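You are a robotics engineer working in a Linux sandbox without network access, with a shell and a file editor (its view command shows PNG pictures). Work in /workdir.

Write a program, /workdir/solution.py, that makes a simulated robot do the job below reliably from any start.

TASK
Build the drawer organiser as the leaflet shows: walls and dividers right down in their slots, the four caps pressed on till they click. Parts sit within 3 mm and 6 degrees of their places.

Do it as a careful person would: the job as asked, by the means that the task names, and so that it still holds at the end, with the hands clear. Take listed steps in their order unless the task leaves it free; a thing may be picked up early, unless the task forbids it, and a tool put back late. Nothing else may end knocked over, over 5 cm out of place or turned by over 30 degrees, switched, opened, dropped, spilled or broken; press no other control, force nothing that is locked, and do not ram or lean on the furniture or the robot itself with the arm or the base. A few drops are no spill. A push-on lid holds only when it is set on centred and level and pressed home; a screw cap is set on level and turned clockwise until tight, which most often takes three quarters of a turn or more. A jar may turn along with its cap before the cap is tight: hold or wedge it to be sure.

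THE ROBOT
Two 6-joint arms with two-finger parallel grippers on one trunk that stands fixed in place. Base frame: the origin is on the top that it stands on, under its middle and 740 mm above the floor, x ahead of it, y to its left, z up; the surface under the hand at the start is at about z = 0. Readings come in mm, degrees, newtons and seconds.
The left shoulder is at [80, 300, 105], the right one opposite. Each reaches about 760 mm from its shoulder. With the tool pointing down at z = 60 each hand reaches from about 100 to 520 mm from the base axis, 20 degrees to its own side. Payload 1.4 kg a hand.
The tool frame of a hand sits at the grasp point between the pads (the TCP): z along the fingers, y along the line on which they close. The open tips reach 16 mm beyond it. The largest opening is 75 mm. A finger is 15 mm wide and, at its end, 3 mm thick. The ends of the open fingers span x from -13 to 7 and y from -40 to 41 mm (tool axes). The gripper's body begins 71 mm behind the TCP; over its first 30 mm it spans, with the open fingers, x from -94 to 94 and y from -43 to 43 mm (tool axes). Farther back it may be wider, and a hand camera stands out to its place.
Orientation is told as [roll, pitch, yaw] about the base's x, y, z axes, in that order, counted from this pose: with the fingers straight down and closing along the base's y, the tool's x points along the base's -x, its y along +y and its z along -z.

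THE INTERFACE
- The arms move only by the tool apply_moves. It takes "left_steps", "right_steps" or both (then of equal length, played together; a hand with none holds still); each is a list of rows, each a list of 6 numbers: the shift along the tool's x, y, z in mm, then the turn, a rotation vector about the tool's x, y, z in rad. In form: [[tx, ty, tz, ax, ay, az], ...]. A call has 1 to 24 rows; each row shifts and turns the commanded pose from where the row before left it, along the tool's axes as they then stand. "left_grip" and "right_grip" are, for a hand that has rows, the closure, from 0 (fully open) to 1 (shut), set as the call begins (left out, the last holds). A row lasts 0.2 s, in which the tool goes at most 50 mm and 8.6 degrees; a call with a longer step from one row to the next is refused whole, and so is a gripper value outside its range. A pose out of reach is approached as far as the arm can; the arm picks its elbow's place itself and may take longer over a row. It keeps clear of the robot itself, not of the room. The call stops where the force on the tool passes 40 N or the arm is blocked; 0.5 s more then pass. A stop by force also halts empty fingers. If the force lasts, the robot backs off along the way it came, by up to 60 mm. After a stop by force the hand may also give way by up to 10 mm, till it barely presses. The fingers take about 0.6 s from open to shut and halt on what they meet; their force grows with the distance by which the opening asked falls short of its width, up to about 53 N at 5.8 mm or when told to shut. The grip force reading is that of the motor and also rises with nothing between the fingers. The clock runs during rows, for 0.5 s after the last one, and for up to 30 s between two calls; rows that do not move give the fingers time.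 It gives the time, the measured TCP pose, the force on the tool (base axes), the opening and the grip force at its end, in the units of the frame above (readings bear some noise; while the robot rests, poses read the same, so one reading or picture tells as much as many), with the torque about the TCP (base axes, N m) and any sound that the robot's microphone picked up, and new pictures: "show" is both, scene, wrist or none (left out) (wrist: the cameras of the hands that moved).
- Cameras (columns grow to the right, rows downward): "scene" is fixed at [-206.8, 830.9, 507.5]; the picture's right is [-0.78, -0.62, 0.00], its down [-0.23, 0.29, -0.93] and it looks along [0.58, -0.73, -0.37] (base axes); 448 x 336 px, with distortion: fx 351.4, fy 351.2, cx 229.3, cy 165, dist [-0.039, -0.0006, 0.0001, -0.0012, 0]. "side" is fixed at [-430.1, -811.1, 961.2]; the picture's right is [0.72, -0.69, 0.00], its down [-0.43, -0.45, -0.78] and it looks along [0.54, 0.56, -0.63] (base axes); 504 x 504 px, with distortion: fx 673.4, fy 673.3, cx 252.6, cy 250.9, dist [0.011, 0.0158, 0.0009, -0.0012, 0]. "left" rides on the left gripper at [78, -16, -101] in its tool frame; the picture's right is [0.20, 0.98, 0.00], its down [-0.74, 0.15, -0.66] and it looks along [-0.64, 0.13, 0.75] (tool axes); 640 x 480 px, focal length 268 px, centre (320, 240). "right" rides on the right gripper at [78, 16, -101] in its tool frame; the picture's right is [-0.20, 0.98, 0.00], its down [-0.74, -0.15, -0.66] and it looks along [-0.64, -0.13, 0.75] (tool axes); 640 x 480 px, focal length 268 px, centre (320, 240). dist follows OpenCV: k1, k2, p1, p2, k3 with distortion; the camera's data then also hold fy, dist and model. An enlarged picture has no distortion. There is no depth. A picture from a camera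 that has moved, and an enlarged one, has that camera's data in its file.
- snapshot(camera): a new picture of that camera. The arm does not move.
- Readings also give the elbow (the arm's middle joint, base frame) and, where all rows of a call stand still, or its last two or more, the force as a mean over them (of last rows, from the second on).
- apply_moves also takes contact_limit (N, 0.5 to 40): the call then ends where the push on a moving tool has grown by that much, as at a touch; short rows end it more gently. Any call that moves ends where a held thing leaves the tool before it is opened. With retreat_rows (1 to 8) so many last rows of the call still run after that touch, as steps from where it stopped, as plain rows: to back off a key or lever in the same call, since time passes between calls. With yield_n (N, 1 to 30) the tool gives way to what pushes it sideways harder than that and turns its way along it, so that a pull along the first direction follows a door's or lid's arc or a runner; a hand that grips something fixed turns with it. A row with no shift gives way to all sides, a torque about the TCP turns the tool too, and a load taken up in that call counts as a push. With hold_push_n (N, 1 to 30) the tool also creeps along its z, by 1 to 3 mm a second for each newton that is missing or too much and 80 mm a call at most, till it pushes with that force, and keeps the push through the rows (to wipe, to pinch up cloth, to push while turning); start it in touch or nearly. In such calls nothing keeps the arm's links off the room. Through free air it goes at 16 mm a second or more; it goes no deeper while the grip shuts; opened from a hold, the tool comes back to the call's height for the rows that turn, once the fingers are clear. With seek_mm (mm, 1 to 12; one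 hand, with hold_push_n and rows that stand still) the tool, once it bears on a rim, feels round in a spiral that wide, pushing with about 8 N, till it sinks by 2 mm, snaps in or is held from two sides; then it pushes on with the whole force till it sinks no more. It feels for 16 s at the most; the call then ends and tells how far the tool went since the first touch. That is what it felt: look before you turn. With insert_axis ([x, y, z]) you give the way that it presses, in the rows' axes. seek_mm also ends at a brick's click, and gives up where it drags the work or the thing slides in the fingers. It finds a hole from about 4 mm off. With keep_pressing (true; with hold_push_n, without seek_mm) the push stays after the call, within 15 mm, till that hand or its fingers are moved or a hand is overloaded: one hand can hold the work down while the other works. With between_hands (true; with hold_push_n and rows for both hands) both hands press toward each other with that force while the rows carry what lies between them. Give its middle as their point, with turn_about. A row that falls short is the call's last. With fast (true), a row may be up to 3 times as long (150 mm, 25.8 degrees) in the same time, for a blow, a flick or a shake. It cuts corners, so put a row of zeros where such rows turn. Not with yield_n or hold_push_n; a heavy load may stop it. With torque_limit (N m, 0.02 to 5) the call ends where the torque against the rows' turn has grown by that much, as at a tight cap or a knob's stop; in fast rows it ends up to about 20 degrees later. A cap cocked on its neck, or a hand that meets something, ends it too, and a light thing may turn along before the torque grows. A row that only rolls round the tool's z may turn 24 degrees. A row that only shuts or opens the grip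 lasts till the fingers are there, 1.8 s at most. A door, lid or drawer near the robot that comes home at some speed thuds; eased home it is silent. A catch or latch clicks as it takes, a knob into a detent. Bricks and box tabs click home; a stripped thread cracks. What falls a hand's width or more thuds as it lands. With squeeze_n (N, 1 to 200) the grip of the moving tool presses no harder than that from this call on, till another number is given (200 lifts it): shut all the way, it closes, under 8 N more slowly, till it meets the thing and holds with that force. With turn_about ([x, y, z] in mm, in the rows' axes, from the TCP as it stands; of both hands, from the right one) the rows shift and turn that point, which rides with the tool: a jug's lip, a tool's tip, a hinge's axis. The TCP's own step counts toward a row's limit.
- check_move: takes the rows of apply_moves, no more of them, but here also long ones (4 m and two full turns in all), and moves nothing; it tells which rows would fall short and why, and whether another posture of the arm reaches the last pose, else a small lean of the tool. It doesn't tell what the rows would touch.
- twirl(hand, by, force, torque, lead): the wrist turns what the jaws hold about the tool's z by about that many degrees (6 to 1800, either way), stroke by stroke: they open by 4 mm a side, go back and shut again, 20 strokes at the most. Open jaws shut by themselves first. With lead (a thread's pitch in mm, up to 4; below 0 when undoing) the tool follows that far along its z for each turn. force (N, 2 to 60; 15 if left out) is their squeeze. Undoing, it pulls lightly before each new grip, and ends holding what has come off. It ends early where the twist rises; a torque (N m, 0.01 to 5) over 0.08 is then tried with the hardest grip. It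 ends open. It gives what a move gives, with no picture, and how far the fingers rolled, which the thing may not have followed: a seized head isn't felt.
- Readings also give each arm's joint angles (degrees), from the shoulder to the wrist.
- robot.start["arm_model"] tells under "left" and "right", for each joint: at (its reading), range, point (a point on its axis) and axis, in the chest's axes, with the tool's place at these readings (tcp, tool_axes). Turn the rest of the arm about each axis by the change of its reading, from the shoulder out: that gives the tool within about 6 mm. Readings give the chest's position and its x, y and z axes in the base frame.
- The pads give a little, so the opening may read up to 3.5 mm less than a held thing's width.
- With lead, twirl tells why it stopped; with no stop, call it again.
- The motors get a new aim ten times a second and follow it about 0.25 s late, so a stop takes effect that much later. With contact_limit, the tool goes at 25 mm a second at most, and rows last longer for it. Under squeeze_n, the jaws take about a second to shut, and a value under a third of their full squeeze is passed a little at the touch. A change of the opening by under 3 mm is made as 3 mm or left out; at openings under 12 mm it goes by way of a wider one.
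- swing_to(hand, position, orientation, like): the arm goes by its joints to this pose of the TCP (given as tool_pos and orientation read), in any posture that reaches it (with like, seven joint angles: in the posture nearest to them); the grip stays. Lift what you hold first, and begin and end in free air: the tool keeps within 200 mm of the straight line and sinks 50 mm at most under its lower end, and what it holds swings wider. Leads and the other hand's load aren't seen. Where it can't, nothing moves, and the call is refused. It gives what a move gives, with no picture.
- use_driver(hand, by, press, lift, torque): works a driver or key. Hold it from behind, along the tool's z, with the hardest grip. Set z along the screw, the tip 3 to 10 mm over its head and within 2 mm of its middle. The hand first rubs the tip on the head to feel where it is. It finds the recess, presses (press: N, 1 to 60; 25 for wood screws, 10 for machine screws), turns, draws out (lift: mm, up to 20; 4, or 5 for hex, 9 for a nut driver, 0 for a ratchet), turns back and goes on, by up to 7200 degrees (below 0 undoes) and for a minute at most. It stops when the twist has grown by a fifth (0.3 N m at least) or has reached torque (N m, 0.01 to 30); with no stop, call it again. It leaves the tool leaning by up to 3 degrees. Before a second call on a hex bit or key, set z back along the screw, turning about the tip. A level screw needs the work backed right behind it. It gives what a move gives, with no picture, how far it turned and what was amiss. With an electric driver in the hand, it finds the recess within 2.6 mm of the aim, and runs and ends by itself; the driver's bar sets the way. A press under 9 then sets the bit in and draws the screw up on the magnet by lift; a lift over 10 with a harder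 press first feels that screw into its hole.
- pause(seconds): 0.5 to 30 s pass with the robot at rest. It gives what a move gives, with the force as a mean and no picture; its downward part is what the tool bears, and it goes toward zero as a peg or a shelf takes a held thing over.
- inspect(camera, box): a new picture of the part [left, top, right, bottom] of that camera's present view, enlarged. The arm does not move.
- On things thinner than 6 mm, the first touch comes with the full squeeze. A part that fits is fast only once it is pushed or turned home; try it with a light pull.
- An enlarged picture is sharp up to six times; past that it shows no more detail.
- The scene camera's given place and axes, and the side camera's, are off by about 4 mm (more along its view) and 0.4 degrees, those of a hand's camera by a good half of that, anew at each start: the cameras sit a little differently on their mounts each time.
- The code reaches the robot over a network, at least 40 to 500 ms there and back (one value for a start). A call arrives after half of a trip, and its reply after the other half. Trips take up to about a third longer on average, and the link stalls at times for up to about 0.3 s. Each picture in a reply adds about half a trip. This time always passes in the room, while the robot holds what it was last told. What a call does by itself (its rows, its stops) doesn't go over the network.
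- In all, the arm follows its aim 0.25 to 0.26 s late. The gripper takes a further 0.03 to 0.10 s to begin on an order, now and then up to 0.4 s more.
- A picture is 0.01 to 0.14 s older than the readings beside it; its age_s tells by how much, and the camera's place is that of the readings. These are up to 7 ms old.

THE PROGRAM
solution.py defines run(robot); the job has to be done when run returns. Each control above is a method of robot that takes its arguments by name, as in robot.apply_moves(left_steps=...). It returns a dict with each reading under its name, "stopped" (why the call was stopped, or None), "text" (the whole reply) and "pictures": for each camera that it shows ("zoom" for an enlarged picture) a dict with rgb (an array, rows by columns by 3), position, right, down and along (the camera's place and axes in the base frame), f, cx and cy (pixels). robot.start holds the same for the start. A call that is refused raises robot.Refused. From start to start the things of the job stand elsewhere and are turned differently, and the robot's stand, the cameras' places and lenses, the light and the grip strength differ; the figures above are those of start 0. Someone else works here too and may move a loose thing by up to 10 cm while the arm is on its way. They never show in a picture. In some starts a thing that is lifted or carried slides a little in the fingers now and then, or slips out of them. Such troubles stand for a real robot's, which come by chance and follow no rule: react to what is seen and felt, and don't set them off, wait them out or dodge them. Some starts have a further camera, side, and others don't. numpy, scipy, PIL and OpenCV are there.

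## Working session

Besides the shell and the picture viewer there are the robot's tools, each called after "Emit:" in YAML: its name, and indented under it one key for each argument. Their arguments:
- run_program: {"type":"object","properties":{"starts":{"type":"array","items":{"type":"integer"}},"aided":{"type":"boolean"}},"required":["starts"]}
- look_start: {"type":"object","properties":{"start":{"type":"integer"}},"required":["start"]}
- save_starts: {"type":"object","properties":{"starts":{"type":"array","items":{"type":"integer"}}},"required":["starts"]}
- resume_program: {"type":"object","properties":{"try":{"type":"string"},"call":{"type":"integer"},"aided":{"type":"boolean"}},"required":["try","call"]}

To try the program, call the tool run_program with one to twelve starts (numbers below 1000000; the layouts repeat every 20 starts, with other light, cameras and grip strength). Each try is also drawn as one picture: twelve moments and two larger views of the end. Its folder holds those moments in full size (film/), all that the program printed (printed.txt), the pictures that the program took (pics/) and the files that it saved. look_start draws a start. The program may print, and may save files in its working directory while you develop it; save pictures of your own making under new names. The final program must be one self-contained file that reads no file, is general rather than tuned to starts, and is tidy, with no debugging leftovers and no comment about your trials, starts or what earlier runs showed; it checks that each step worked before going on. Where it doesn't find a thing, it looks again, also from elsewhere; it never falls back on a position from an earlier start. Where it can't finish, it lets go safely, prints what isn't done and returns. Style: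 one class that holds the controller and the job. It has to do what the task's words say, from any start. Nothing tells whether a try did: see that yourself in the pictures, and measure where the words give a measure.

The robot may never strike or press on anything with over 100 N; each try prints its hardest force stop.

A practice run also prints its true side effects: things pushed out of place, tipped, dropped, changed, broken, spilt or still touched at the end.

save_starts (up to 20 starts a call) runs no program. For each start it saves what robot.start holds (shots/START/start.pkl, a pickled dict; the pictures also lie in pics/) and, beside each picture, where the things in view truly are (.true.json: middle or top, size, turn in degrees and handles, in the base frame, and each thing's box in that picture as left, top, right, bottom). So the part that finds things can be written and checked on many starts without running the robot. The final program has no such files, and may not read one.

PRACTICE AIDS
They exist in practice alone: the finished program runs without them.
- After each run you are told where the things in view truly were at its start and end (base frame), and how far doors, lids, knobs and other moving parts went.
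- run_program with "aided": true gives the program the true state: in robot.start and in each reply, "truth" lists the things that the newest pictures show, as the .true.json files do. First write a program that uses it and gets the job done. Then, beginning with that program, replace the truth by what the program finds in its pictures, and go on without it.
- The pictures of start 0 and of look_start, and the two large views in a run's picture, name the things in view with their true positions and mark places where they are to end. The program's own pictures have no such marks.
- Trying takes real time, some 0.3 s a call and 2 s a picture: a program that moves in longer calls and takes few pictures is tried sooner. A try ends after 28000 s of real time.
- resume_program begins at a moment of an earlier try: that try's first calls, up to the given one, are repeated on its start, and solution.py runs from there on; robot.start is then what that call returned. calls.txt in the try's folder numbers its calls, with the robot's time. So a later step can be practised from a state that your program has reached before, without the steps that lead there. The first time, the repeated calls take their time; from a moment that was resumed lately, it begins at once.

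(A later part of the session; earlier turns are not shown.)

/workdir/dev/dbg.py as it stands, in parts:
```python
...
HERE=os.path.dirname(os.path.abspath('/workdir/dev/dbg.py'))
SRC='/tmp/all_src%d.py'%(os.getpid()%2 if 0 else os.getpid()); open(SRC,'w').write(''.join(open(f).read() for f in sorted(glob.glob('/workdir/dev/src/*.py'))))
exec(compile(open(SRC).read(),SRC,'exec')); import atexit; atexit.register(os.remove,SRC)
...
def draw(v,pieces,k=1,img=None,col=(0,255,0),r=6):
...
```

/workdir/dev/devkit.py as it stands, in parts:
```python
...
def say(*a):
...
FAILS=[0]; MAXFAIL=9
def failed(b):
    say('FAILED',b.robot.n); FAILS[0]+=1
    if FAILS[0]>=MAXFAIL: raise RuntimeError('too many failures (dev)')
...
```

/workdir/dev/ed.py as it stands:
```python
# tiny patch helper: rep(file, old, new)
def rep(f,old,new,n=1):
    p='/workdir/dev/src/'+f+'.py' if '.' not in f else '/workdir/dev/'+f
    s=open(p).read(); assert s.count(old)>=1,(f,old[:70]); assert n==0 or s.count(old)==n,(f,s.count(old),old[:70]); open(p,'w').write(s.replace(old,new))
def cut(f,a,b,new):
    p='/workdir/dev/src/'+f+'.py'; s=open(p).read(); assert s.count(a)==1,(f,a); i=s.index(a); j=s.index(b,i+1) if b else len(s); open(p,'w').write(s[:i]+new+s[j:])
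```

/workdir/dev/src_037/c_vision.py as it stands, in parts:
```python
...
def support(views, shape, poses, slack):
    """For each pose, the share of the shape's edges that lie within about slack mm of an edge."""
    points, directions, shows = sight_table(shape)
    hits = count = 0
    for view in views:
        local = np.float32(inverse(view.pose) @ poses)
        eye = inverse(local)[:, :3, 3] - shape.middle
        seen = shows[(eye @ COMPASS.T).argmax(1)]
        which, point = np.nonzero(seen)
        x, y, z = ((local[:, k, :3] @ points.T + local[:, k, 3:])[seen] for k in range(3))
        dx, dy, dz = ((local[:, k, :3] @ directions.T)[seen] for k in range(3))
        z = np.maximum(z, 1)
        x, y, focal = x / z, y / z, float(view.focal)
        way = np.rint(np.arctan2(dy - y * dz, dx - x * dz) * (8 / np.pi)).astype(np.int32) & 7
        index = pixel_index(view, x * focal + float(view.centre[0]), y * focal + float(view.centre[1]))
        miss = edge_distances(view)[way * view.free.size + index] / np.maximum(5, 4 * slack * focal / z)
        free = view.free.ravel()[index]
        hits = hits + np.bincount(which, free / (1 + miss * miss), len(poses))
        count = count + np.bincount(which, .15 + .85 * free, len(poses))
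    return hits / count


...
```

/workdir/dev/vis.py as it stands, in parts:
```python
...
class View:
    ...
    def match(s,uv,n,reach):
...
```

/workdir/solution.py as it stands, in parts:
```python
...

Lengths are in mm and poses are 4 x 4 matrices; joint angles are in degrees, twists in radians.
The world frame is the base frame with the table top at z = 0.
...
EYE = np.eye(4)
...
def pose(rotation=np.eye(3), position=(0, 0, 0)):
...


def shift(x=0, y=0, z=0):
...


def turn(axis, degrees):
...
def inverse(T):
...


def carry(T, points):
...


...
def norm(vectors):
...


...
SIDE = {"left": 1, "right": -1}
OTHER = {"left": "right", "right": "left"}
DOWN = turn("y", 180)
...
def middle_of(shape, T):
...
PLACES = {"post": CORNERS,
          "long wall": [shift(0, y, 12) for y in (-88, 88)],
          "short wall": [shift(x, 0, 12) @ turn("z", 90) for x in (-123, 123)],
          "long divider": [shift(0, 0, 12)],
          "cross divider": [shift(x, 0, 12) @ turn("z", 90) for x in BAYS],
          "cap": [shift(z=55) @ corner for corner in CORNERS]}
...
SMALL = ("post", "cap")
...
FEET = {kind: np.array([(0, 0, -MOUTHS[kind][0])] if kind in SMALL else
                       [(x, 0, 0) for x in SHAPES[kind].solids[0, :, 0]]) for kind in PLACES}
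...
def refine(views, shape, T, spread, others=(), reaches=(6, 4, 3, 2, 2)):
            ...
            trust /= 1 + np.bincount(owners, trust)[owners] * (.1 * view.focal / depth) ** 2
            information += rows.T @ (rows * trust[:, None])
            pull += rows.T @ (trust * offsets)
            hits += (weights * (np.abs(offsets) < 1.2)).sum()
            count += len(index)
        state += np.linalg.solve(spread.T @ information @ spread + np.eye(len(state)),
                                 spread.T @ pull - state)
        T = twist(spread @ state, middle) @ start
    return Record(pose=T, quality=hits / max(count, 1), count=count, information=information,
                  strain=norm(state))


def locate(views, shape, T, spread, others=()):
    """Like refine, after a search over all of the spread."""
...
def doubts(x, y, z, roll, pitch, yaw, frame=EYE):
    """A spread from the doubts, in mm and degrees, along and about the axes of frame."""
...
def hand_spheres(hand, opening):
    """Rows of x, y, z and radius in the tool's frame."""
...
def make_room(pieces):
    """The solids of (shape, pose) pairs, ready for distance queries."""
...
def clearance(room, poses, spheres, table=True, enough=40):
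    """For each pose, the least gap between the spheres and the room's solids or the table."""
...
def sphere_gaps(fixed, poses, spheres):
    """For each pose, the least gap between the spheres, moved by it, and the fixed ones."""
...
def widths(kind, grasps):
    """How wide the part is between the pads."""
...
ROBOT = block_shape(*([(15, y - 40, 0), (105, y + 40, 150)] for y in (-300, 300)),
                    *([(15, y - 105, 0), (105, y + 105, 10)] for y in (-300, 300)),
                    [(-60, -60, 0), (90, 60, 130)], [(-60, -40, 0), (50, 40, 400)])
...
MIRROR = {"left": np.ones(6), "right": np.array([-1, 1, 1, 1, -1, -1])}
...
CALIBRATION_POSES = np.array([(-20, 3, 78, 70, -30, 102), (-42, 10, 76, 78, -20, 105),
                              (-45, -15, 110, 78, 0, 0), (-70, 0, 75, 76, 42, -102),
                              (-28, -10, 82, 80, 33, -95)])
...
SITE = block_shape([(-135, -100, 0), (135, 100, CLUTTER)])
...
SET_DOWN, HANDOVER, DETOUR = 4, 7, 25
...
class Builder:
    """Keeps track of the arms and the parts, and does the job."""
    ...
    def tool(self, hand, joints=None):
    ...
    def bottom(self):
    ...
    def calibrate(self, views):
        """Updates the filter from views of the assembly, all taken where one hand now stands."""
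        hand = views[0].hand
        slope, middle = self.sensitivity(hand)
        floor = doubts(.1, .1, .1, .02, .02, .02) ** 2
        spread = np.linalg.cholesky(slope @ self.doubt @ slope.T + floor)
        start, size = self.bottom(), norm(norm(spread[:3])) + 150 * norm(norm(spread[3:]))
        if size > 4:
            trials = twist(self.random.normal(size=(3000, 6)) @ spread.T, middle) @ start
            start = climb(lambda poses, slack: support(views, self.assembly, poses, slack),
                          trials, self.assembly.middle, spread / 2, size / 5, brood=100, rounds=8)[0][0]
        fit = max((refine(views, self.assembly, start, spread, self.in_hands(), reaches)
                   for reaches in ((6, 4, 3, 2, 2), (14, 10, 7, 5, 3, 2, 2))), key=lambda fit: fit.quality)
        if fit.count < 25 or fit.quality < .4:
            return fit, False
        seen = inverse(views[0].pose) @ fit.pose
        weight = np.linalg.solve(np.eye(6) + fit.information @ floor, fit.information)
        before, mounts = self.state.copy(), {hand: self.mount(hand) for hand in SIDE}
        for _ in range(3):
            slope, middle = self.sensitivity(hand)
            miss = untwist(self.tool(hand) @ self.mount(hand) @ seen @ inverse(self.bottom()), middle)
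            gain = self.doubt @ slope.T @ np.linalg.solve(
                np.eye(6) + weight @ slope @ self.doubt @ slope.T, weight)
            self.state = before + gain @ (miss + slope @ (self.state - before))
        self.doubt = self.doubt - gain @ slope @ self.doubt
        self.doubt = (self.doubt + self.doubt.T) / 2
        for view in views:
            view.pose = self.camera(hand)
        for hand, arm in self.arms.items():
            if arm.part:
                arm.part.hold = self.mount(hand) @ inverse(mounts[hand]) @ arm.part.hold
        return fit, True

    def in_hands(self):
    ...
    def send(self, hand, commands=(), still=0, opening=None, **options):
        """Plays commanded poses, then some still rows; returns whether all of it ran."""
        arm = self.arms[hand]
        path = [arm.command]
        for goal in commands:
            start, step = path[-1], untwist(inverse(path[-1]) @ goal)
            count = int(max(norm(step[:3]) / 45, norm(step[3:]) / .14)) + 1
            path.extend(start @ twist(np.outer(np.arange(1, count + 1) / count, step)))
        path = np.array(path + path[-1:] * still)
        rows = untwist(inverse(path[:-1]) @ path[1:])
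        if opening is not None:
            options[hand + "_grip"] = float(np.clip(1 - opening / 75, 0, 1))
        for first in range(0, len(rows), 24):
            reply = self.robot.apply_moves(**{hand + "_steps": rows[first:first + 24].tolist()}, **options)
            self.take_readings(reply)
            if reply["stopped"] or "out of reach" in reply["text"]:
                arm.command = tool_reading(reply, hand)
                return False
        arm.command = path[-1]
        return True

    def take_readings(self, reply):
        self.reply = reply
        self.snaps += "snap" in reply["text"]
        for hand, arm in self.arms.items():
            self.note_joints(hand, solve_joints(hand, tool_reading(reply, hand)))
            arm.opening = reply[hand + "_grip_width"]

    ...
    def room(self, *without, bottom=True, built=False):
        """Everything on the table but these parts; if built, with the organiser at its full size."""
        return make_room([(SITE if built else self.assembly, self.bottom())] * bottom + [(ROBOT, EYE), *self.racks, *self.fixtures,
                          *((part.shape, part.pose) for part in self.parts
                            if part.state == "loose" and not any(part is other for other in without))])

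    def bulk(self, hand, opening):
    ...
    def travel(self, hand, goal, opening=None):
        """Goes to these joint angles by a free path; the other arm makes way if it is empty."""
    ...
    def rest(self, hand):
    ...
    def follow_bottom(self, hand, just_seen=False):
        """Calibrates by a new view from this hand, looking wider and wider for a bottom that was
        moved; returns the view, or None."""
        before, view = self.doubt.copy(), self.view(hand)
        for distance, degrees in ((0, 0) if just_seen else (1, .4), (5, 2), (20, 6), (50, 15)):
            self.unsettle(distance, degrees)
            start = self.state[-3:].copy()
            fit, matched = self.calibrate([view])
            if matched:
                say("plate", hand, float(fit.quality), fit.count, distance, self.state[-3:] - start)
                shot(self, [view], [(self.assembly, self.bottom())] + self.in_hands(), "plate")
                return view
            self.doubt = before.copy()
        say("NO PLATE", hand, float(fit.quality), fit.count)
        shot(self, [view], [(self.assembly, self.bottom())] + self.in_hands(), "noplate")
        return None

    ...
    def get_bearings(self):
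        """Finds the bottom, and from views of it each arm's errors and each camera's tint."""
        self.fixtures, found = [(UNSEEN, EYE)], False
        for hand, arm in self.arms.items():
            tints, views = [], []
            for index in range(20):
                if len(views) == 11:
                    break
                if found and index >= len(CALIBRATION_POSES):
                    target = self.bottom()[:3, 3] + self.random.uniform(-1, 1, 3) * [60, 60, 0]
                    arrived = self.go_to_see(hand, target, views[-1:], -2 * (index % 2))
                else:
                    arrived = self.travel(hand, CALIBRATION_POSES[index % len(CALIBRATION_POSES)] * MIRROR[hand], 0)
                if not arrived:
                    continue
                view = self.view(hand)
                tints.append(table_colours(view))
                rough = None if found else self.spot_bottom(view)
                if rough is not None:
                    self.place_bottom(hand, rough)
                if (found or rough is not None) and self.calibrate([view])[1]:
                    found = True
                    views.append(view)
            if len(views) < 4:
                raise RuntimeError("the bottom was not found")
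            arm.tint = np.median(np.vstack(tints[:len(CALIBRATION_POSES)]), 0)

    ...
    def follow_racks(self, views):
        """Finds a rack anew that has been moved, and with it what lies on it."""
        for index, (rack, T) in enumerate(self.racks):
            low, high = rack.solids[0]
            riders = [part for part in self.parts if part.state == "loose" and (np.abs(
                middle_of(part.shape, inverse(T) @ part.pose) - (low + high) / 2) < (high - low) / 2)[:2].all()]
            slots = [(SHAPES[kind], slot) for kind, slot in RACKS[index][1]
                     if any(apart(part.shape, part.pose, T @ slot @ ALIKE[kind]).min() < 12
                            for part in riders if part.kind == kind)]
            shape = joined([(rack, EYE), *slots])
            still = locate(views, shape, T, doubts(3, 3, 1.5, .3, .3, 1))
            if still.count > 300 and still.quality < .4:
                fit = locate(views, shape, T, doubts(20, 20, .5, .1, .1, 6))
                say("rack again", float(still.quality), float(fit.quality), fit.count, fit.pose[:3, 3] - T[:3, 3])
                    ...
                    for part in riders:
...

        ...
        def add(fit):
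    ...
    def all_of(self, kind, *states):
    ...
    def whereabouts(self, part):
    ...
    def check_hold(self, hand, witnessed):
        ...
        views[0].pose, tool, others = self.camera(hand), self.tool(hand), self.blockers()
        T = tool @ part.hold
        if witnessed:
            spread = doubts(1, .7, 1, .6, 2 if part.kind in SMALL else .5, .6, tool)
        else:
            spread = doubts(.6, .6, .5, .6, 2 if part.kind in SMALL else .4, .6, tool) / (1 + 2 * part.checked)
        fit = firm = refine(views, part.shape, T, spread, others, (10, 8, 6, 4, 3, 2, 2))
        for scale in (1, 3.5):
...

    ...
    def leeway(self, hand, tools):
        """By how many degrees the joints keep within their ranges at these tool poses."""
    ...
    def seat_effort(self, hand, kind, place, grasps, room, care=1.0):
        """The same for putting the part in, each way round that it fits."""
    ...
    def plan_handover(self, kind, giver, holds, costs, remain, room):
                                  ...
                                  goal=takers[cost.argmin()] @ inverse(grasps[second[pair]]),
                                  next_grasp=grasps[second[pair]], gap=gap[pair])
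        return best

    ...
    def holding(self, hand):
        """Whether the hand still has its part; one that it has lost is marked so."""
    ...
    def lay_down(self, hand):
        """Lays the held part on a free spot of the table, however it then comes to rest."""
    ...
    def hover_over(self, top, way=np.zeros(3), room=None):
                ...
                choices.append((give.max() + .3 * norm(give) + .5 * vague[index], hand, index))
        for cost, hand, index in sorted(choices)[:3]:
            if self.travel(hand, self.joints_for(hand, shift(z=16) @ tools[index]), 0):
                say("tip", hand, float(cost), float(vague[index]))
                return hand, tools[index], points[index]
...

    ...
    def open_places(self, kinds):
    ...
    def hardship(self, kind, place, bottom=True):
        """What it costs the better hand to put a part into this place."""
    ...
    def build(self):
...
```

```bash
cd /workdir/dev/src; sed -n 271,540p j_job.py
```

```text
            # The harder the thing resists, the farther the fingers trail their command.
            while gone < length - 3 and asked - gone < 14 + shape.radius / 7:
                asked += min(18, length - gone)
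                if not self.line(hand, shift(*asked * ahead) @ goal, pace=4):
                    break
                gone = self.miss(hand, goal, point)[0] @ ahead
        say("NUDGE", shape.radius, way, float(length), float(asked), float(gone))
        self.line(hand, shift(*-6 * ahead + [0, 0, STAND_OFF]) @ self.tool(hand), pace=6)
        return ahead * max(norm(way) - length + gone, 0)

    def grip_costs(self, part, poses, room):
        """What each grasp costs each hand with the part in each of these poses."""
        grasps = GRASPS[part.kind]
        return grasps.cost + np.array([self.effort(hand, part.kind, poses, grasps.poses, room, STAND_OFF)
                                       for hand in SIDE])

    def nudge(self, part):
        """Pushes a part that no hand can use as it lies towards a spot where one can grip it."""
        room = self.room(part)
        ways = self.free_ways(part.shape, part.pose, room, 280)
        poses = pose(position=ways) @ part.pose
        cost = self.grip_costs(part, poses, self.room(part, built=True)).min((0, 2), initial=25)
        for way in ways[np.argsort(cost + norm(ways) / 40 + norm(poses[:, :3, 3] - [330, 0, 0]) / 25)[:25]]:
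            gone = self.slide(part.shape, part.pose, way * min(1, 90 / norm(way)), room)
            if gone is not None:
                part.pose = shift(*gone) @ part.pose
                return

    def draw_bottom(self):
        """Slides the bottom nearer if a wall's place is at the end of the arms' reach."""
        def worst(way):
            return min(self.hardship(far[0][0], inverse(self.bottom()) @ shift(*way) @ self.bottom() @ far[0][1], False), 12)

        far = sorted(self.open_places(STEPS[1]), key=lambda item: -(self.bottom() @ item[1])[0, 3])[:1]
        now = worst(np.zeros(3)) if far else 0
        if now < 3:
            return
        carried = [part for part in self.parts if part.state == "loose"
                   and self.over_bottom(middle_of(part.shape, part.pose))]
        room = self.room(*carried, bottom=False)
        ways = self.free_ways(self.assembly, self.bottom(), room, 46)
        cost = np.array([worst(way) + way[0] / 200 + norm(way) / 80 for way in ways])
        for index in np.argsort(cost)[:8]:
            gone = self.slide(self.assembly, self.bottom(), ways[index], room) if cost[index] < now else None
            if gone is not None:
                self.state[-3:-1] += gone[:2]
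                self.unsettle(8, 4)
                for part in carried:
                    part.pose, part.sure = shift(*gone) @ part.pose, False
                self.view_assembly()
                return

    # -----------------------------------------------------------------------------------------
    # The job

    def open_places(self, kinds):
        return [(kind, place) for kind in kinds for place in PLACES[kind] if not any(
            norm(part.place[:3, 3] - place[:3, 3]) < 1 for part in self.all_of(kind, "placed"))]

    def next_step(self):
        return next((kinds for kinds in STEPS if self.open_places(kinds)), None)

    def hardship(self, kind, place, bottom=True):
        """What it costs the better hand to put a part into this place."""
        grasps, room = GRASPS[kind], self.room(*self.parts, bottom=bottom)
        return min((grasps.cost + self.seat_effort(hand, kind, place, grasps.poses, room)).min() for hand in SIDE)

    def choose_direction(self):
        """Turns the bottom's frame half round if the notched panels are easier to bring that way."""
        costs = []
        for _ in range(2):
            self.state[-1] += 180
            costs.append(sum(min(self.plan(self.all_of(kind, "loose")[0], place).cost, 50)
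                             for kind in ("long wall", "long divider") for place in PLACES[kind]))
        say("direction", np.array(costs))
        self.state[-1] += 180 * (costs[0] < costs[1])

    def in_the_way(self):
        """The loose parts that lie where the organiser is to stand, or too near to be gripped later."""
        site, parts = make_room([(SITE, self.bottom())]), []
        for part in self.parts:
            if part.state == "loose" and part.failures < 5 and not self.in_rack(part):
                gap = clearance(site, part.pose[None], dots(part.shape), False)[0]
                if gap < 4 or (gap < 35 and part.kind == "cap" and np.isinf(
                        self.grip_costs(part, part.pose[None], self.room(part, built=True))).all()):
                    parts.append(part)
        return parts

    def move_aside(self, part):
        """Takes a part that isn't needed yet to a free spot."""
        costs = self.grip_costs(part, part.pose[None], self.room(part))[:, 0]
        costs += self.random.uniform(0, 2, costs.shape) * part.failures
        side, grasp = np.unravel_index(costs.argmin(), costs.shape)
        hand, failures = list(SIDE)[side], part.failures
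        say("ASIDE", self.robot.n, part.kind, part.pose[:3, 3], float(costs.min()))
        if np.isinf(costs.min()):
            self.nudge(part)
        elif self.pick_up(hand, part, GRASPS[part.kind].poses[grasp]):
            self.lay_down(hand)
        part.sure, part.failures = False, failures + 1

    def make_sure(self, part):
        """Examines a loose part. One that doesn't show, or is still doubtful after failed moves,
        counts as lost."""
        fit = self.examine(part, part.pose)
        found = fit and (fit.sure or part.sought or part.failures < 2)
        part.state, part.pose = ("loose", fit.pose) if found else ("lost", part.pose)
        part.sure, part.sought = True, False

    def look_again(self, kind):
        """Brings what is known of the parts of this kind up to date."""
        for part in self.all_of(kind, "loose"):
            if not part.sure and (part.failures or not any(other.sure for other in self.all_of(kind, "loose"))):
                self.make_sure(part)
        lost = self.all_of(kind, "lost")
        if lost and not (all(part.sought for part in lost) and self.all_of(kind, "loose")):
            below = middle_of(SHAPES[kind], lost[0].pose) * [1, 1, 0] + [0, 0, 30]
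            self.find_lost(kind, self.look_round(5) + self.look_at(below, 130, count=4))
        # A part that slipped from the fingers may have fallen into its place.
        for part, (_, place) in product(self.all_of(kind, "loose"), self.open_places([kind])):
            gaps = apart(part.shape, self.bottom() @ place @ ALIKE[kind], part.pose)
            if gaps.min() < 4:
                self.note_placed(part, place @ ALIKE[kind][gaps.argmin()])

    def choose(self, kinds, parts):
        """The plan for the hardest open place that one of these parts can be brought to, or None."""
        places = sorted(self.open_places(kinds), key=lambda item: -self.hardship(*item))
        places.sort(key=lambda item: not (parts[0].state == "held" and item[1] is self.aim))
        best = Record(cost=np.inf)
        for care, (kind, place) in product((1, .3), places):
            for part in parts:
                if part.kind == kind and best.cost > 4.5:
                    plan = self.plan(part, place, care)
                    if plan.cost < best.cost:
                        best, best.part, self.aim = plan, part, place
            if best.cost < np.inf:
                return best
        return None

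    def advance(self, kinds):
        """Makes one move towards filling a place of these kinds."""
        holder = [hand for hand in SIDE if self.holding(hand)]
        for kind in () if holder else kinds:
            self.look_again(kind)
        strays = [] if holder else self.in_the_way()
        if strays and not strays[-1].sure:
            return self.make_sure(strays[-1])
        if len(strays) > 1 or strays and strays[0].kind not in kinds:
            return self.move_aside(strays[-1])
        loose = strays or [part for kind in kinds for part in self.all_of(kind, "loose")]
        parts = [self.arms[hand].part for hand in holder] or [part for part in loose if part.sure]
        if not parts:
            return
        plan = self.choose(kinds, parts)
        if holder and (plan is None or parts[0].failures > 3):
            say("LAY DOWN", self.robot.n)
            return self.lay_down(holder[0])
        if plan is None:
            part = min(loose, key=lambda part: (part.sure, part.failures))
            if part.sure and part.failures and self.in_rack(part):
                self.draw_bottom()
            elif part.sure and part.failures:
                self.nudge(part)
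            part.sure, part.failures = False, part.failures + 1
            return
        part = plan.part
        say("PLAN", self.robot.n, part.kind, part.state, part.pose[:3, 3].round(), "->", self.aim[:2, 3], plan.hand, plan.move, float(plan.cost), clock())
        if not holder:
            done = self.pick_up(plan.hand, part, plan.grasp)
        elif plan.move == "put":
            done = self.put(plan.hand, plan.goal)
        elif plan.move == "set down":
            done = self.set_down(plan.hand, plan.goal)
        else:
            done = self.hand_over(plan.hand, plan.goal, plan.next_grasp)
        part.failures = 0 if done else part.failures + 1
        if not done:
            failed(self)
        if part.state == "placed" and part.kind == "cap" and not part.clicked:
            self.press_cap(part)

    def view_assembly(self, part=None):
        """Two views of the whole assembly, or of one part of it."""
        views = []
        for hand in [*SIDE] * 2:
            middle = middle_of(part.shape, self.whereabouts(part)) if part else self.bottom()[:3, 3] + [0, 0, 60]
            distance = 150 + part.shape.radius if part else 280
            if len(views) < 2 and self.go_to_see(hand, middle, views, 1, distance):
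                view = self.follow_bottom(hand, bool(views))
                if view and part:
                    view = self.view(hand, middle + (part.shape.radius + 15) * COMPASS)
                if view:
                    view.seen_from = inverse(self.bottom()) @ view.pose
                    views.append(view)
        for view in views:
            view.pose = self.bottom() @ view.seen_from
        return views

    def review(self):
        """Checks that every placed part sits right down. One that doesn't is pressed, and at last
        counts as loose again. Returns whether all was well."""
        views, well, self.shaken = self.view_assembly(), True, False
        if not views:
            raise RuntimeError("the bottom was lost from sight")
        fits = [(part, self.check_seat(part, views)) for part in self.parts if part.state == "placed"]
        for part, fit in fits:
            if fit.quality < .4 or fit.heights.max() > 2:
                fit = self.check_seat(part, self.view_assembly(part) or views)
            gone, high = fit.quality < .25 and fit.count > 20, fit.heights.max() > 2.2
            if gone or high and part.pushes > 2:
                say("UNSEATED", part.kind)
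                self.note_placed(part, None)
                part.pose, part.sure, part.failures, part.pushes, part.clicked = fit.pose, False, 1, 0, False
            elif part.kind == "cap" and not part.clicked and part.pushes < 5:
                self.press_cap(part)
            elif high:
                say("HIGH", part.kind)
                foot, top = FEET[part.kind][fit.heights.argmax()], part.shape.solids[0, 1, 2]
                self.push_home(part, np.array([.7 * foot[0], 0, top + fit.heights.max()]), (8, 15))
            else:
                continue
            well = False
        return well

    def build(self):
        self.get_bearings()
        self.survey()
        self.draw_bottom()
        self.choose_direction()
        idle = 0
        while idle < PATIENCE:
            kinds, placed = self.next_step(), sum(part.state == "placed" for part in self.parts)
            if kinds:
                checkpoint(self, kinds[0][:4] + kinds[0][-4:])
                self.advance(kinds)
            elif self.review():
                return
            idle = 0 if sum(part.state == "placed" for part in self.parts) > placed else idle + 1
            empty = not any(self.holding(hand) for hand in SIDE)
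            if empty and self.next_step() and (self.shaken or self.next_step() != kinds):
                self.review()
        raise RuntimeError("no progress after many tries")

    def run(self):
        try:
            self.build()
        except (RuntimeError, self.robot.Refused) as trouble:
            print("Stopped:", trouble)
        for hand in SIDE:
            if self.holding(hand):
                self.lay_down(hand)
        for hand in SIDE:
            self.rest(hand)
        undone = [kind for kind, _ in self.open_places(PLACES)]
        undone += ["click of a cap" for cap in self.all_of("cap", "placed") if not cap.clicked]
        print("Not done: " + ", ".join(undone) if undone else "The organiser is built.")
```

```bash
cd /workdir/dev; cp -r src src_038; python3 - <<'EOF'
from ed import *
rep('j_job','''        if not done:
            failed(self)
''','''        failed(self, done)
''')
rep('devkit.py','''def failed(b):
    say''','''def failed(b,done):
    if done: return
    say''')
rep('f_motion','        self.reply = reply\n','        self.reply = reply  # dev\n')
rep('e_state','''        if fit.count < 25 or fit.quality < .4:
            return fit, False
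''','''        say("calibrate", hand, float(fit.quality), fit.count)
        if fit.count < 25 or fit.quality < .4:
            return False
''')
rep('e_state','        return fit, True\n','        return True\n')
rep('e_state','''        """Updates the filter from views of the assembly, all taken where one hand now stands."""''',
 '''        """Updates the filter from views of the assembly, all taken where one hand now stands;
        returns whether it shows in them."""''')
rep('g_look','''            start = self.state[-3:].copy()
            fit, matched = self.calibrate([view])
            if matched:
                say("plate", hand, float(fit.quality), fit.count, distance, self.state[-3:] - start)
''','''            start = self.state[-3:].copy()  # dev
            if self.calibrate([view]):
                say("plate", hand, distance, self.state[-3:] - start)
''')
rep('g_look','say("NO PLATE", hand, float(fit.quality), fit.count)','say("NO PLATE", hand)')
rep('g_look','self.calibrate([view])[1]:','self.calibrate([view]):')
rep('c_vision','''    return Record(pose=T, quality=hits / max(count, 1), count=count, information=information,
                  strain=norm(state))''','''    return Record(pose=T, quality=hits / max(count, 1), count=count, information=information)''')
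rep('h_plan','next_grasp=grasps[second[pair]], gap=gap[pair])','next_grasp=grasps[second[pair]])')
rep('j_job','''        for cost, hand, index in sorted(choices)[:3]:''','''        for _, hand, index in sorted(choices)[:3]:''')
rep('j_job','say("tip", hand, float(cost), float(vague[index]))','say("tip", hand, float(_), float(vague[index]))')
rep('f_motion','''        return make_room([(SITE if built else self.assembly, self.bottom())] * bottom + [(ROBOT, EYE), *self.racks, *self.fixtures,
                          *((part.shape, part.pose) for part in self.parts
                            if part.state == "loose" and not any(part is other for other in without))])
''','''        organiser = [(SITE if built else self.assembly, self.bottom())] if bottom else []
        loose = [(part.shape, part.pose) for part in self.parts
                 if part.state == "loose" and not any(part is other for other in without)]
        return make_room([*organiser, (ROBOT, EYE), *self.racks, *self.fixtures, *loose])
''')
cut('j_job','    def run(self):',None,'''    def stand_back(self):
        """Lays down whatever is still held and takes both hands clear."""
        for hand in SIDE:
            if self.holding(hand):
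                self.lay_down(hand)
        for hand in SIDE:
            self.rest(hand)

    def run(self):
        for stage in (self.build, self.stand_back):
            try:
                stage()
            except Exception as trouble:
                say("TRACE", __import__("traceback").format_exc())
                print("Stopped:", trouble)
        undone = [kind for kind, _ in self.open_places(PLACES)]
        undone += ["click of a cap" for cap in self.all_of("cap", "placed") if not cap.clicked]
        print("Not done: " + ", ".join(undone) if undone else "The organiser is built.")


def run(robot):
    Builder(robot).run()
''')
EOF
cat > strip.py <<'EOF'
import sys,re,glob
src=''.join(open(f).read() for f in sorted(glob.glob('/workdir/dev/src/*.py')))
out=[l for l in src.split('\n') if not (re.match(r'\s*(else: )?(say|shot|checkpoint|failed)\(',l) or l.endswith('# dev'))]
s=re.sub(r'\n{4,}','\n\n\n','\n'.join(out))
open('/workdir/solution.py','w').write(s)
EOF
cat > build.sh <<'EOF'
#!/bin/bash
# build.sh [extra files appended after devkit]; without arguments: the final program
cd /workdir/dev
if [ $# = 0 ]; then python3 strip.py; else cat src/*.py devkit.py "$@" > ../solution.py; fi
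python3 -m py_compile ../solution.py && wc -l ../solution.py
EOF
./build.sh; awk 'length>110{print FILENAME": "FNR": "length": "$0}' ../solution.py
```

```text
2353 ../solution.py
../solution.py: 1124: 113:         return [(arm.part.shape, self.tool(hand) @ arm.part.hold) for hand, arm in self.arms.items() if arm.part]
../solution.py: 1304: 118:         late = opening is not None and min(clearance(self.room(), self.tool(hand)[None], hand_spheres(hand, width))[0]
../solution.py: 1377: 113:             crowded = sphere_gaps(np.vstack([other, other - [0, 0, 70, 0]])[::2], tools[keep], spheres[::2]) < 35
../solution.py: 1394: 117:         spots = carry(tool @ part.hold, np.vstack([FEET[part.kind], FEET[part.kind] + [0, 0, 5], part.shape.middle]))
../solution.py: 1399: 117:         return any(cost[index] < 50 and self.travel(OTHER[hand], joints[index], 0) for index in np.argsort(cost)[:3])
../solution.py: 1449: 116:                     arrived = self.travel(hand, CALIBRATION_POSES[index % len(CALIBRATION_POSES)] * MIRROR[hand], 0)
../solution.py: 1498: 112:                 middle_of(part.shape, inverse(T) @ part.pose) - (low + high) / 2) < (high - low) / 2)[:2].all()]
../solution.py: 1538: 112:             room = make_room([(shape, self.whereabouts(part)) for part in self.all_of(kind, "loose", "placed")])
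../solution.py: 1551: 114:             seats = [self.bottom() @ place @ shift(z=z) for _, place in self.open_places([kind]) for z in (0, 30)]
../solution.py: 1614: 111:             spread = doubts(.6, .6, .5, .6, 2 if part.kind in SMALL else .4, .6, tool) / (1 + 2 * part.checked)
../solution.py: 1617: 121:             slid = locate(views, part.shape, fit.pose, doubts(4 * scale, .4, 4 * scale, .3, 6 * scale, .3, tool), others)
../solution.py: 1663: 113:             gap[keep] = np.minimum(gap[keep], clearance(room, away, hand_spheres(hand, size + spare), enough=12))
../solution.py: 1702: 115:             plans.append(Record(cost=costs[goal, hold], move=move, hand=hand, grasp=holds[hold], goal=goals[goal]))
../solution.py: 1746: 115:         pair_cost = np.where(gap > 2.5, HANDOVER + costs[first] + remain[second] + 10 / np.maximum(gap, 1), np.inf)
../solution.py: 1889: 117:         own, ajar = make_room([(part.shape, tool @ hold)]), hand_spheres(hand, widths(part.kind, inverse(hold)) + 11)
../solution.py: 1958: 123:         cost = middle_of(part.shape, tools @ part.hold)[:, 2] - clearance(self.room(built=True), tools, spheres, False, 60)
../solution.py: 2032: 121:         turns = turn("z", draw(-180, 180, 4000)) @ turn("y", draw(-60, 35, 4000)) @ turn("x", draw(-30, 30, 4000)) @ DOWN
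../solution.py: 2040: 114:             keep = np.min([self.leeway(hand, shift(*step) @ tools) for step in (way, way * 0, (0, 0, 18))], 0) > 6
../solution.py: 2042: 117:                 keep[keep] = clearance(room if share else self.room(), shift(*share * way + [0, 0, 5]) @ tools[keep],
../solution.py: 2082: 112:             ways = ways[clearance(room, pose(position=share * ways + [0, 0, 3]) @ T, spheres, False, 3) > least]
../solution.py: 2130: 125:             return min(self.hardship(far[0][0], inverse(self.bottom()) @ shift(*way) @ self.bottom() @ far[0][1], False), 12)
../solution.py: 2164: 114:         return min((grasps.cost + self.seat_effort(hand, kind, place, grasps.poses, room)).min() for hand in SIDE)
../solution.py: 2209: 112:             if not part.sure and (part.failures or not any(other.sure for other in self.all_of(kind, "loose"))):
../solution.py: 2278: 113:             middle = middle_of(part.shape, self.whereabouts(part)) if part else self.bottom()[:3, 3] + [0, 0, 60]
```

```bash
cd /workdir/dev; python3 - <<'EOF'
from ed import *
rep('a_geometry','''Lengths are in mm and poses''','''The hand cameras find every part by matching its edges, and views of the bottom calibrate the arms
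throughout. Each part is then picked up, regripped if need be, and put in, in the leaflet's order:
posts, walls, long divider, cross dividers, caps. Grips, seats and clicks are checked as it goes.

Lengths are in mm and poses''')
rep('e_state','''        return [(arm.part.shape, self.tool(hand) @ arm.part.hold) for hand, arm in self.arms.items() if arm.part]''',
'''        return [(arm.part.shape, self.tool(hand) @ arm.part.hold)
                for hand, arm in self.arms.items() if arm.part]''')
rep('f_motion','''        late = opening is not None and min(clearance(self.room(), self.tool(hand)[None], hand_spheres(hand, width))[0]
                                           for width in (opening, arm.opening)) < 6
''','''        late = opening is not None and any(
            clearance(self.room(), self.tool(hand)[None], hand_spheres(hand, width))[0] < 6
            for width in (opening, arm.opening))
''')
rep('g_look','''            crowded = sphere_gaps(np.vstack([other, other - [0, 0, 70, 0]])[::2], tools[keep], spheres[::2]) < 35
''','''            swept = np.vstack([other, other - [0, 0, 70, 0]])
            crowded = sphere_gaps(swept[::2], tools[keep], spheres[::2]) < 35
''')
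rep('g_look','''        spots = carry(tool @ part.hold, np.vstack([FEET[part.kind], FEET[part.kind] + [0, 0, 5], part.shape.middle]))
''','''        feet = FEET[part.kind]
        spots = carry(tool @ part.hold, np.vstack([feet, feet + [0, 0, 5], part.shape.middle]))
''')
rep('g_look','''        return any(cost[index] < 50 and self.travel(OTHER[hand], joints[index], 0) for index in np.argsort(cost)[:3])''',
'''        return any(cost[index] < 50 and self.travel(OTHER[hand], joints[index], 0)
                   for index in np.argsort(cost)[:3])''')
rep('g_look','''                    arrived = self.travel(hand, CALIBRATION_POSES[index % len(CALIBRATION_POSES)] * MIRROR[hand], 0)
''','''                    joints = CALIBRATION_POSES[index % len(CALIBRATION_POSES)]
                    arrived = self.travel(hand, joints * MIRROR[hand], 0)
''')
rep('g_look','''            riders = [part for part in self.parts if part.state == "loose" and (np.abs(
                middle_of(part.shape, inverse(T) @ part.pose) - (low + high) / 2) < (high - low) / 2)[:2].all()]
''','''            middle, half = (low + high) / 2, (high - low) / 2
            riders = [part for part in self.parts if part.state == "loose"
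                      and (np.abs(middle_of(part.shape, inverse(T) @ part.pose) - middle) < half)[:2].all()]
''')
rep('g_look','''            room = make_room([(shape, self.whereabouts(part)) for part in self.all_of(kind, "loose", "placed")])
''','''            known = self.all_of(kind, "loose", "placed")
            room = make_room([(shape, self.whereabouts(part)) for part in known])
''')
rep('g_look','''            seats = [self.bottom() @ place @ shift(z=z) for _, place in self.open_places([kind]) for z in (0, 30)]
''','''            seats = [self.bottom() @ place @ shift(z=z)
                     for _, place in self.open_places([kind]) for z in (0, 30)]
''')
rep('g_look','''        T = tool @ part.hold
        if witnessed:
            spread = doubts(1, .7, 1, .6, 2 if part.kind in SMALL else .5, .6, tool)
        else:
            spread = doubts(.6, .6, .5, .6, 2 if part.kind in SMALL else .4, .6, tool) / (1 + 2 * part.checked)
''','''        T, small = tool @ part.hold, part.kind in SMALL
        if witnessed:
            spread = doubts(1, .7, 1, .6, 2 if small else .5, .6, tool)
        else:
            spread = doubts(.6, .6, .5, .6, 2 if small else .4, .6, tool) / (1 + 2 * part.checked)
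''')
rep('g_look','''            slid = locate(views, part.shape, fit.pose, doubts(4 * scale, .4, 4 * scale, .3, 6 * scale, .3, tool), others)
''','''            spread = doubts(4 * scale, .4, 4 * scale, .3, 6 * scale, .3, tool)
            slid = locate(views, part.shape, fit.pose, spread, others)
''')
rep('h_plan','''            gap[keep] = np.minimum(gap[keep], clearance(room, away, hand_spheres(hand, size + spare), enough=12))
''','''            spheres = hand_spheres(hand, size + spare)
            gap[keep] = np.minimum(gap[keep], clearance(room, away, spheres, enough=12))
''')
rep('h_plan','''            plans.append(Record(cost=costs[goal, hold], move=move, hand=hand, grasp=holds[hold], goal=goals[goal]))
''','''            plans.append(Record(cost=costs[goal, hold], move=move, hand=hand, grasp=holds[hold],
                                goal=goals[goal]))
''')
rep('h_plan','''        pair_cost = np.where(gap > 2.5, HANDOVER + costs[first] + remain[second] + 10 / np.maximum(gap, 1), np.inf)
''','''        pair_cost = np.where(gap > 2.5, HANDOVER + costs[first] + remain[second] + 10 / np.maximum(gap, 1),
                             np.inf)
''')
rep('j_job','''        own, ajar = make_room([(part.shape, tool @ hold)]), hand_spheres(hand, widths(part.kind, inverse(hold)) + 11)
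''','''        own = make_room([(part.shape, tool @ hold)])
        ajar = hand_spheres(hand, widths(part.kind, inverse(hold)) + 11)
''')
rep('j_job','''        cost = middle_of(part.shape, tools @ part.hold)[:, 2] - clearance(self.room(built=True), tools, spheres, False, 60)
''','''        cost = (middle_of(part.shape, tools @ part.hold)[:, 2]
                - clearance(self.room(built=True), tools, spheres, False, 60))
''')
rep('j_job','''        turns = turn("z", draw(-180, 180, 4000)) @ turn("y", draw(-60, 35, 4000)) @ turn("x", draw(-30, 30, 4000)) @ DOWN
''','''        turns = (turn("z", draw(-180, 180, 4000)) @ turn("y", draw(-60, 35, 4000))
                 @ turn("x", draw(-30, 30, 4000)) @ DOWN)
''')
rep('j_job','''            keep = np.min([self.leeway(hand, shift(*step) @ tools) for step in (way, way * 0, (0, 0, 18))], 0) > 6
''','''            keep = np.all([self.leeway(hand, shift(*step) @ tools) > 6
                           for step in (way, way * 0, (0, 0, 18))], 0)
''')
rep('j_job','''                keep[keep] = clearance(room if share else self.room(), shift(*share * way + [0, 0, 5]) @ tools[keep],
                                       hand_spheres(hand, 0)) > 2
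''','''                onward = shift(*share * way + [0, 0, 5]) @ tools[keep]
                keep[keep] = clearance(room if share else self.room(), onward, hand_spheres(hand, 0)) > 2
''')
rep('j_job','''            ways = ways[clearance(room, pose(position=share * ways + [0, 0, 3]) @ T, spheres, False, 3) > least]
''','''            poses = pose(position=share * ways + [0, 0, 3]) @ T
            ways = ways[clearance(room, poses, spheres, False, 3) > least]
''')
rep('j_job','''            return min(self.hardship(far[0][0], inverse(self.bottom()) @ shift(*way) @ self.bottom() @ far[0][1], False), 12)
''','''            (kind, place), moved = far[0], inverse(self.bottom()) @ shift(*way) @ self.bottom()
            return min(self.hardship(kind, moved @ place, False), 12)
''')
rep('j_job','''        return min((grasps.cost + self.seat_effort(hand, kind, place, grasps.poses, room)).min() for hand in SIDE)
''','''        return min((grasps.cost + self.seat_effort(hand, kind, place, grasps.poses, room)).min()
                   for hand in SIDE)
''')
rep('j_job','''            if not part.sure and (part.failures or not any(other.sure for other in self.all_of(kind, "loose"))):
''','''            spare = any(other.sure for other in self.all_of(kind, "loose"))
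            if not part.sure and (part.failures or not spare):
''')
rep('j_job','''        views = []
        for hand in [*SIDE] * 2:
            middle = middle_of(part.shape, self.whereabouts(part)) if part else self.bottom()[:3, 3] + [0, 0, 60]
            distance = 150 + part.shape.radius if part else 280
''','''        views = []
        for hand in [*SIDE] * 2:
            middle, distance = self.bottom()[:3, 3] + [0, 0, 60], 280
            if part:
                middle, distance = middle_of(part.shape, self.whereabouts(part)), 150 + part.shape.radius
''')
EOF
./build.sh; awk 'length>110{print FILENAME": "FNR": "length": "$0}' ../solution.py
cat > lint.py <<'EOF'
import ast,sys,builtins,symtable
src=open('/workdir/solution.py').read(); tree=ast.parse(src)
top=symtable.symtable(src,'s','exec'); G={s.get_name() for s in top.get_symbols() if s.is_assigned() or s.is_imported()}
used=set()
def walk(t):
    for s in t.get_symbols():
        if s.is_global() and s.is_referenced():
            used.add(s.get_name())
            if s.get_name() not in G and not hasattr(builtins,s.get_name()): print('UNDEFINED',t.get_name(),s.get_name())
    for c in t.get_children(): walk(c)
walk(top)
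used|={s.get_name() for s in top.get_symbols() if s.is_referenced()}
print('unused globals',G-used)
for f in ast.walk(tree):
    if isinstance(f,ast.FunctionDef):
        st={n.id for n in ast.walk(f) if isinstance(n,ast.Name) and isinstance(n.ctx,ast.Store)}|{a.arg for a in f.args.args}
        ld={n.id for n in ast.walk(f) if isinstance(n,ast.Name) and isinstance(n.ctx,ast.Load)}
        u=st-ld-{'_','self'}
        if u: print('unused local',f.name,u)
A={n.attr for n in ast.walk(tree) if isinstance(n,ast.Attribute) and isinstance(n.ctx,ast.Load)}
S={n.attr for n in ast.walk(tree) if isinstance(n,ast.Attribute) and isinstance(n.ctx,ast.Store)}
K={k.arg for n in ast.walk(tree) if isinstance(n,ast.Call) and getattr(n.func,'id','')=='Record' for k in n.keywords}
M={f.name for c in tree.body if isinstance(c,ast.ClassDef) for f in c.body if isinstance(f,ast.FunctionDef)}
print('unused attrs',(S|K|M)-A)
SA={n.attr for n in ast.walk(tree) if isinstance(n,ast.Attribute) and getattr(n.value,'id','')=='self' and isinstance(n.ctx,ast.Load)}
print('unknown self attrs',SA-S-M)
EOF
python3 lint.py; grep -n "truth\|debug\|open(\|pickle\|robot\.n" ../solution.py; cat mockall.sh; sed -n 1,60p mock.py
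```

```text
2379 ../solution.py
unused globals {'make_grasps', 'run', '_'}
unused local support {'point'}
unused attrs {None, '__init__'}
unknown self attrs set()
#!/bin/bash
# mockall.sh RUNGLOB... : mock each run's surveyed world, two at a time; prints the unusual moves
export OMP_NUM_THREADS=1 OPENBLAS_NUM_THREADS=1; cd /workdir/dev
ls -d $(for a in "$@"; do echo ../runs/$a*; done) | xargs -P2 -I{} sh -c 'timeout 500 python3 mock.py {}/ck_postpost.pkl > /tmp/mock_$(basename {}).txt 2>&1'
for d in $(for a in "$@"; do ls -d ../runs/$a*; done); do f=/tmp/mock_$(basename $d).txt; echo "== $(basename $d) $(grep -c PLAN $f) moves"; grep -v 'PLAN.* put [0-5]\.\|^direction\|PLAN.*held.*\(put\|down\|over\)' $f | sed 's/  */ /g; s/\[ /[/g' | cut -c1-110 | tail -${N:-14}; done
# kinematic mock: runs the job logic from a checkpoint with perfect motion and no vision
from dbg import *
import sys, __main__
def say(*a):
    if a[0] in ('PLAN','FAILED','direction','LOST','NUDGE','ASIDE','LAY DOWN') or VERB: print(*[np.round(x,1).ravel() if isinstance(x,np.ndarray) else '%.2f'%x if isinstance(x,float) else x for x in a],'cpu %.0f'%time.process_time(),flush=True)
import dbg
VERB=False
dbg.say=say; dbg.clock=lambda:''; dbg.failed=lambda b:say('FAILED'); dbg.shot=lambda *a:0; dbg.checkpoint=lambda *a:0; dbg.deg=lambda x:np.r_[x[:3],x[3:]/RAD]
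class Mock(Builder):
    def send(s,hand,commands=(),still=0,opening=None,**o):
        arm=s.arms[hand]; s.robot.n+=1
        for c in commands: arm.command=c
        j=solve_joints(hand,arm.command)
        if not np.isfinite(j).all(): arm.command=links(hand,arm.joints)[-1]; return False
        s.note_joints(hand,j); s.reply={'stopped':None,'text':'snap',hand+'_force':[0,0,0]}
        if opening is not None: arm.opening=opening if opening>0 else getattr(s,'wanted',0)
        return True
    def grip(s,hand,part,grasp):
        w=widths(part.kind,grasp); s.wanted=w-.9
        try: return Builder.grip(s,hand,part,grasp)
        finally: s.wanted=0
    def view(s,*a): return None
    def sight(s,hand,part): part.pose=s.whereabouts(part); return True
    def check_hold(s,*a): return True
    def follow_bottom(s,*a): return True
    def examine(s,part,T,quick=False): return Record(pose=part.pose,sure=True)
    def view_assembly(s,p=None): return [1]
    def follow_racks(s,v): pass
    def check_seat(s,*a): return Record(quality=1,count=99,heights=np.zeros(2))
    def press(s,hand,stages,point,**o):
        s.snaps+=stages[0][1]>10
        return Builder.press(s,hand,stages,point,**o)
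def from_ck(path):
    d,n=pickle.load(open(path,'rb')); b=Mock.__new__(Mock); b.__dict__.update(d); b.robot=Record(n=n,Refused=KeyboardInterrupt); b.aim=None; b.shaken=False; b.snaps=0
    for p in b.parts: p.shape=SHAPES[p.kind]; p.__dict__.update({**vars(make_part(p.kind,p.pose)),**vars(p)})
    return b
if __name__=='__main__':
    b=from_ck(sys.argv[1]); b.get_bearings=b.survey=lambda:0
    if 'postpost' not in sys.argv[1]: b.choose_direction=b.draw_bottom=lambda:0
    b.run()
```

```bash
cd /workdir/dev; python3 - <<'EOF'
from ed import *
rep('c_vision','which, point = np.nonzero(seen)','which = np.nonzero(seen)[0]')
rep('mock.py',"dbg.failed=lambda b:say('FAILED')","dbg.failed=lambda b,d:d or say('FAILED')")
EOF
./build.sh; python3 lint.py; ./mockall.sh 038_start180 038_start181 038_start182 038_start183
```

```text
2379 ../solution.py
unused globals {'run', 'make_grasps', '_'}
unused attrs {None, '__init__'}
unknown self attrs set()
== 038_start180 37 moves
PLAN 392 cap loose [447. 293. 18.] -> [123. -88.] left set down 8.97 cpu 16
PLAN 430 cap loose [448. 231. 17.] -> [-123. -88.] left set down 9.13 cpu 27
PLAN 469 cap loose [497. 164. 11.] -> [-123. 88.] left hand over 16.33 cpu 34
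The organiser is built.
== 038_start181 32 moves
The organiser is built.
== 038_start182 34 moves
PLAN 173 post loose [380. 189. 25.] -> [-123. -88.] right set down 8.83 cpu 4
PLAN 499 cap loose [493. 306. 19.] -> [-123. 88.] left put 6.30 cpu 22
The organiser is built.
== 038_start183 34 moves
ASIDE 146 cap [434.1 106.3 7.6] 1.25 cpu 1
PLAN 172 post loose [395. 351. 19.] -> [123. 88.] left set down 6.39 cpu 10
The organiser is built.
```

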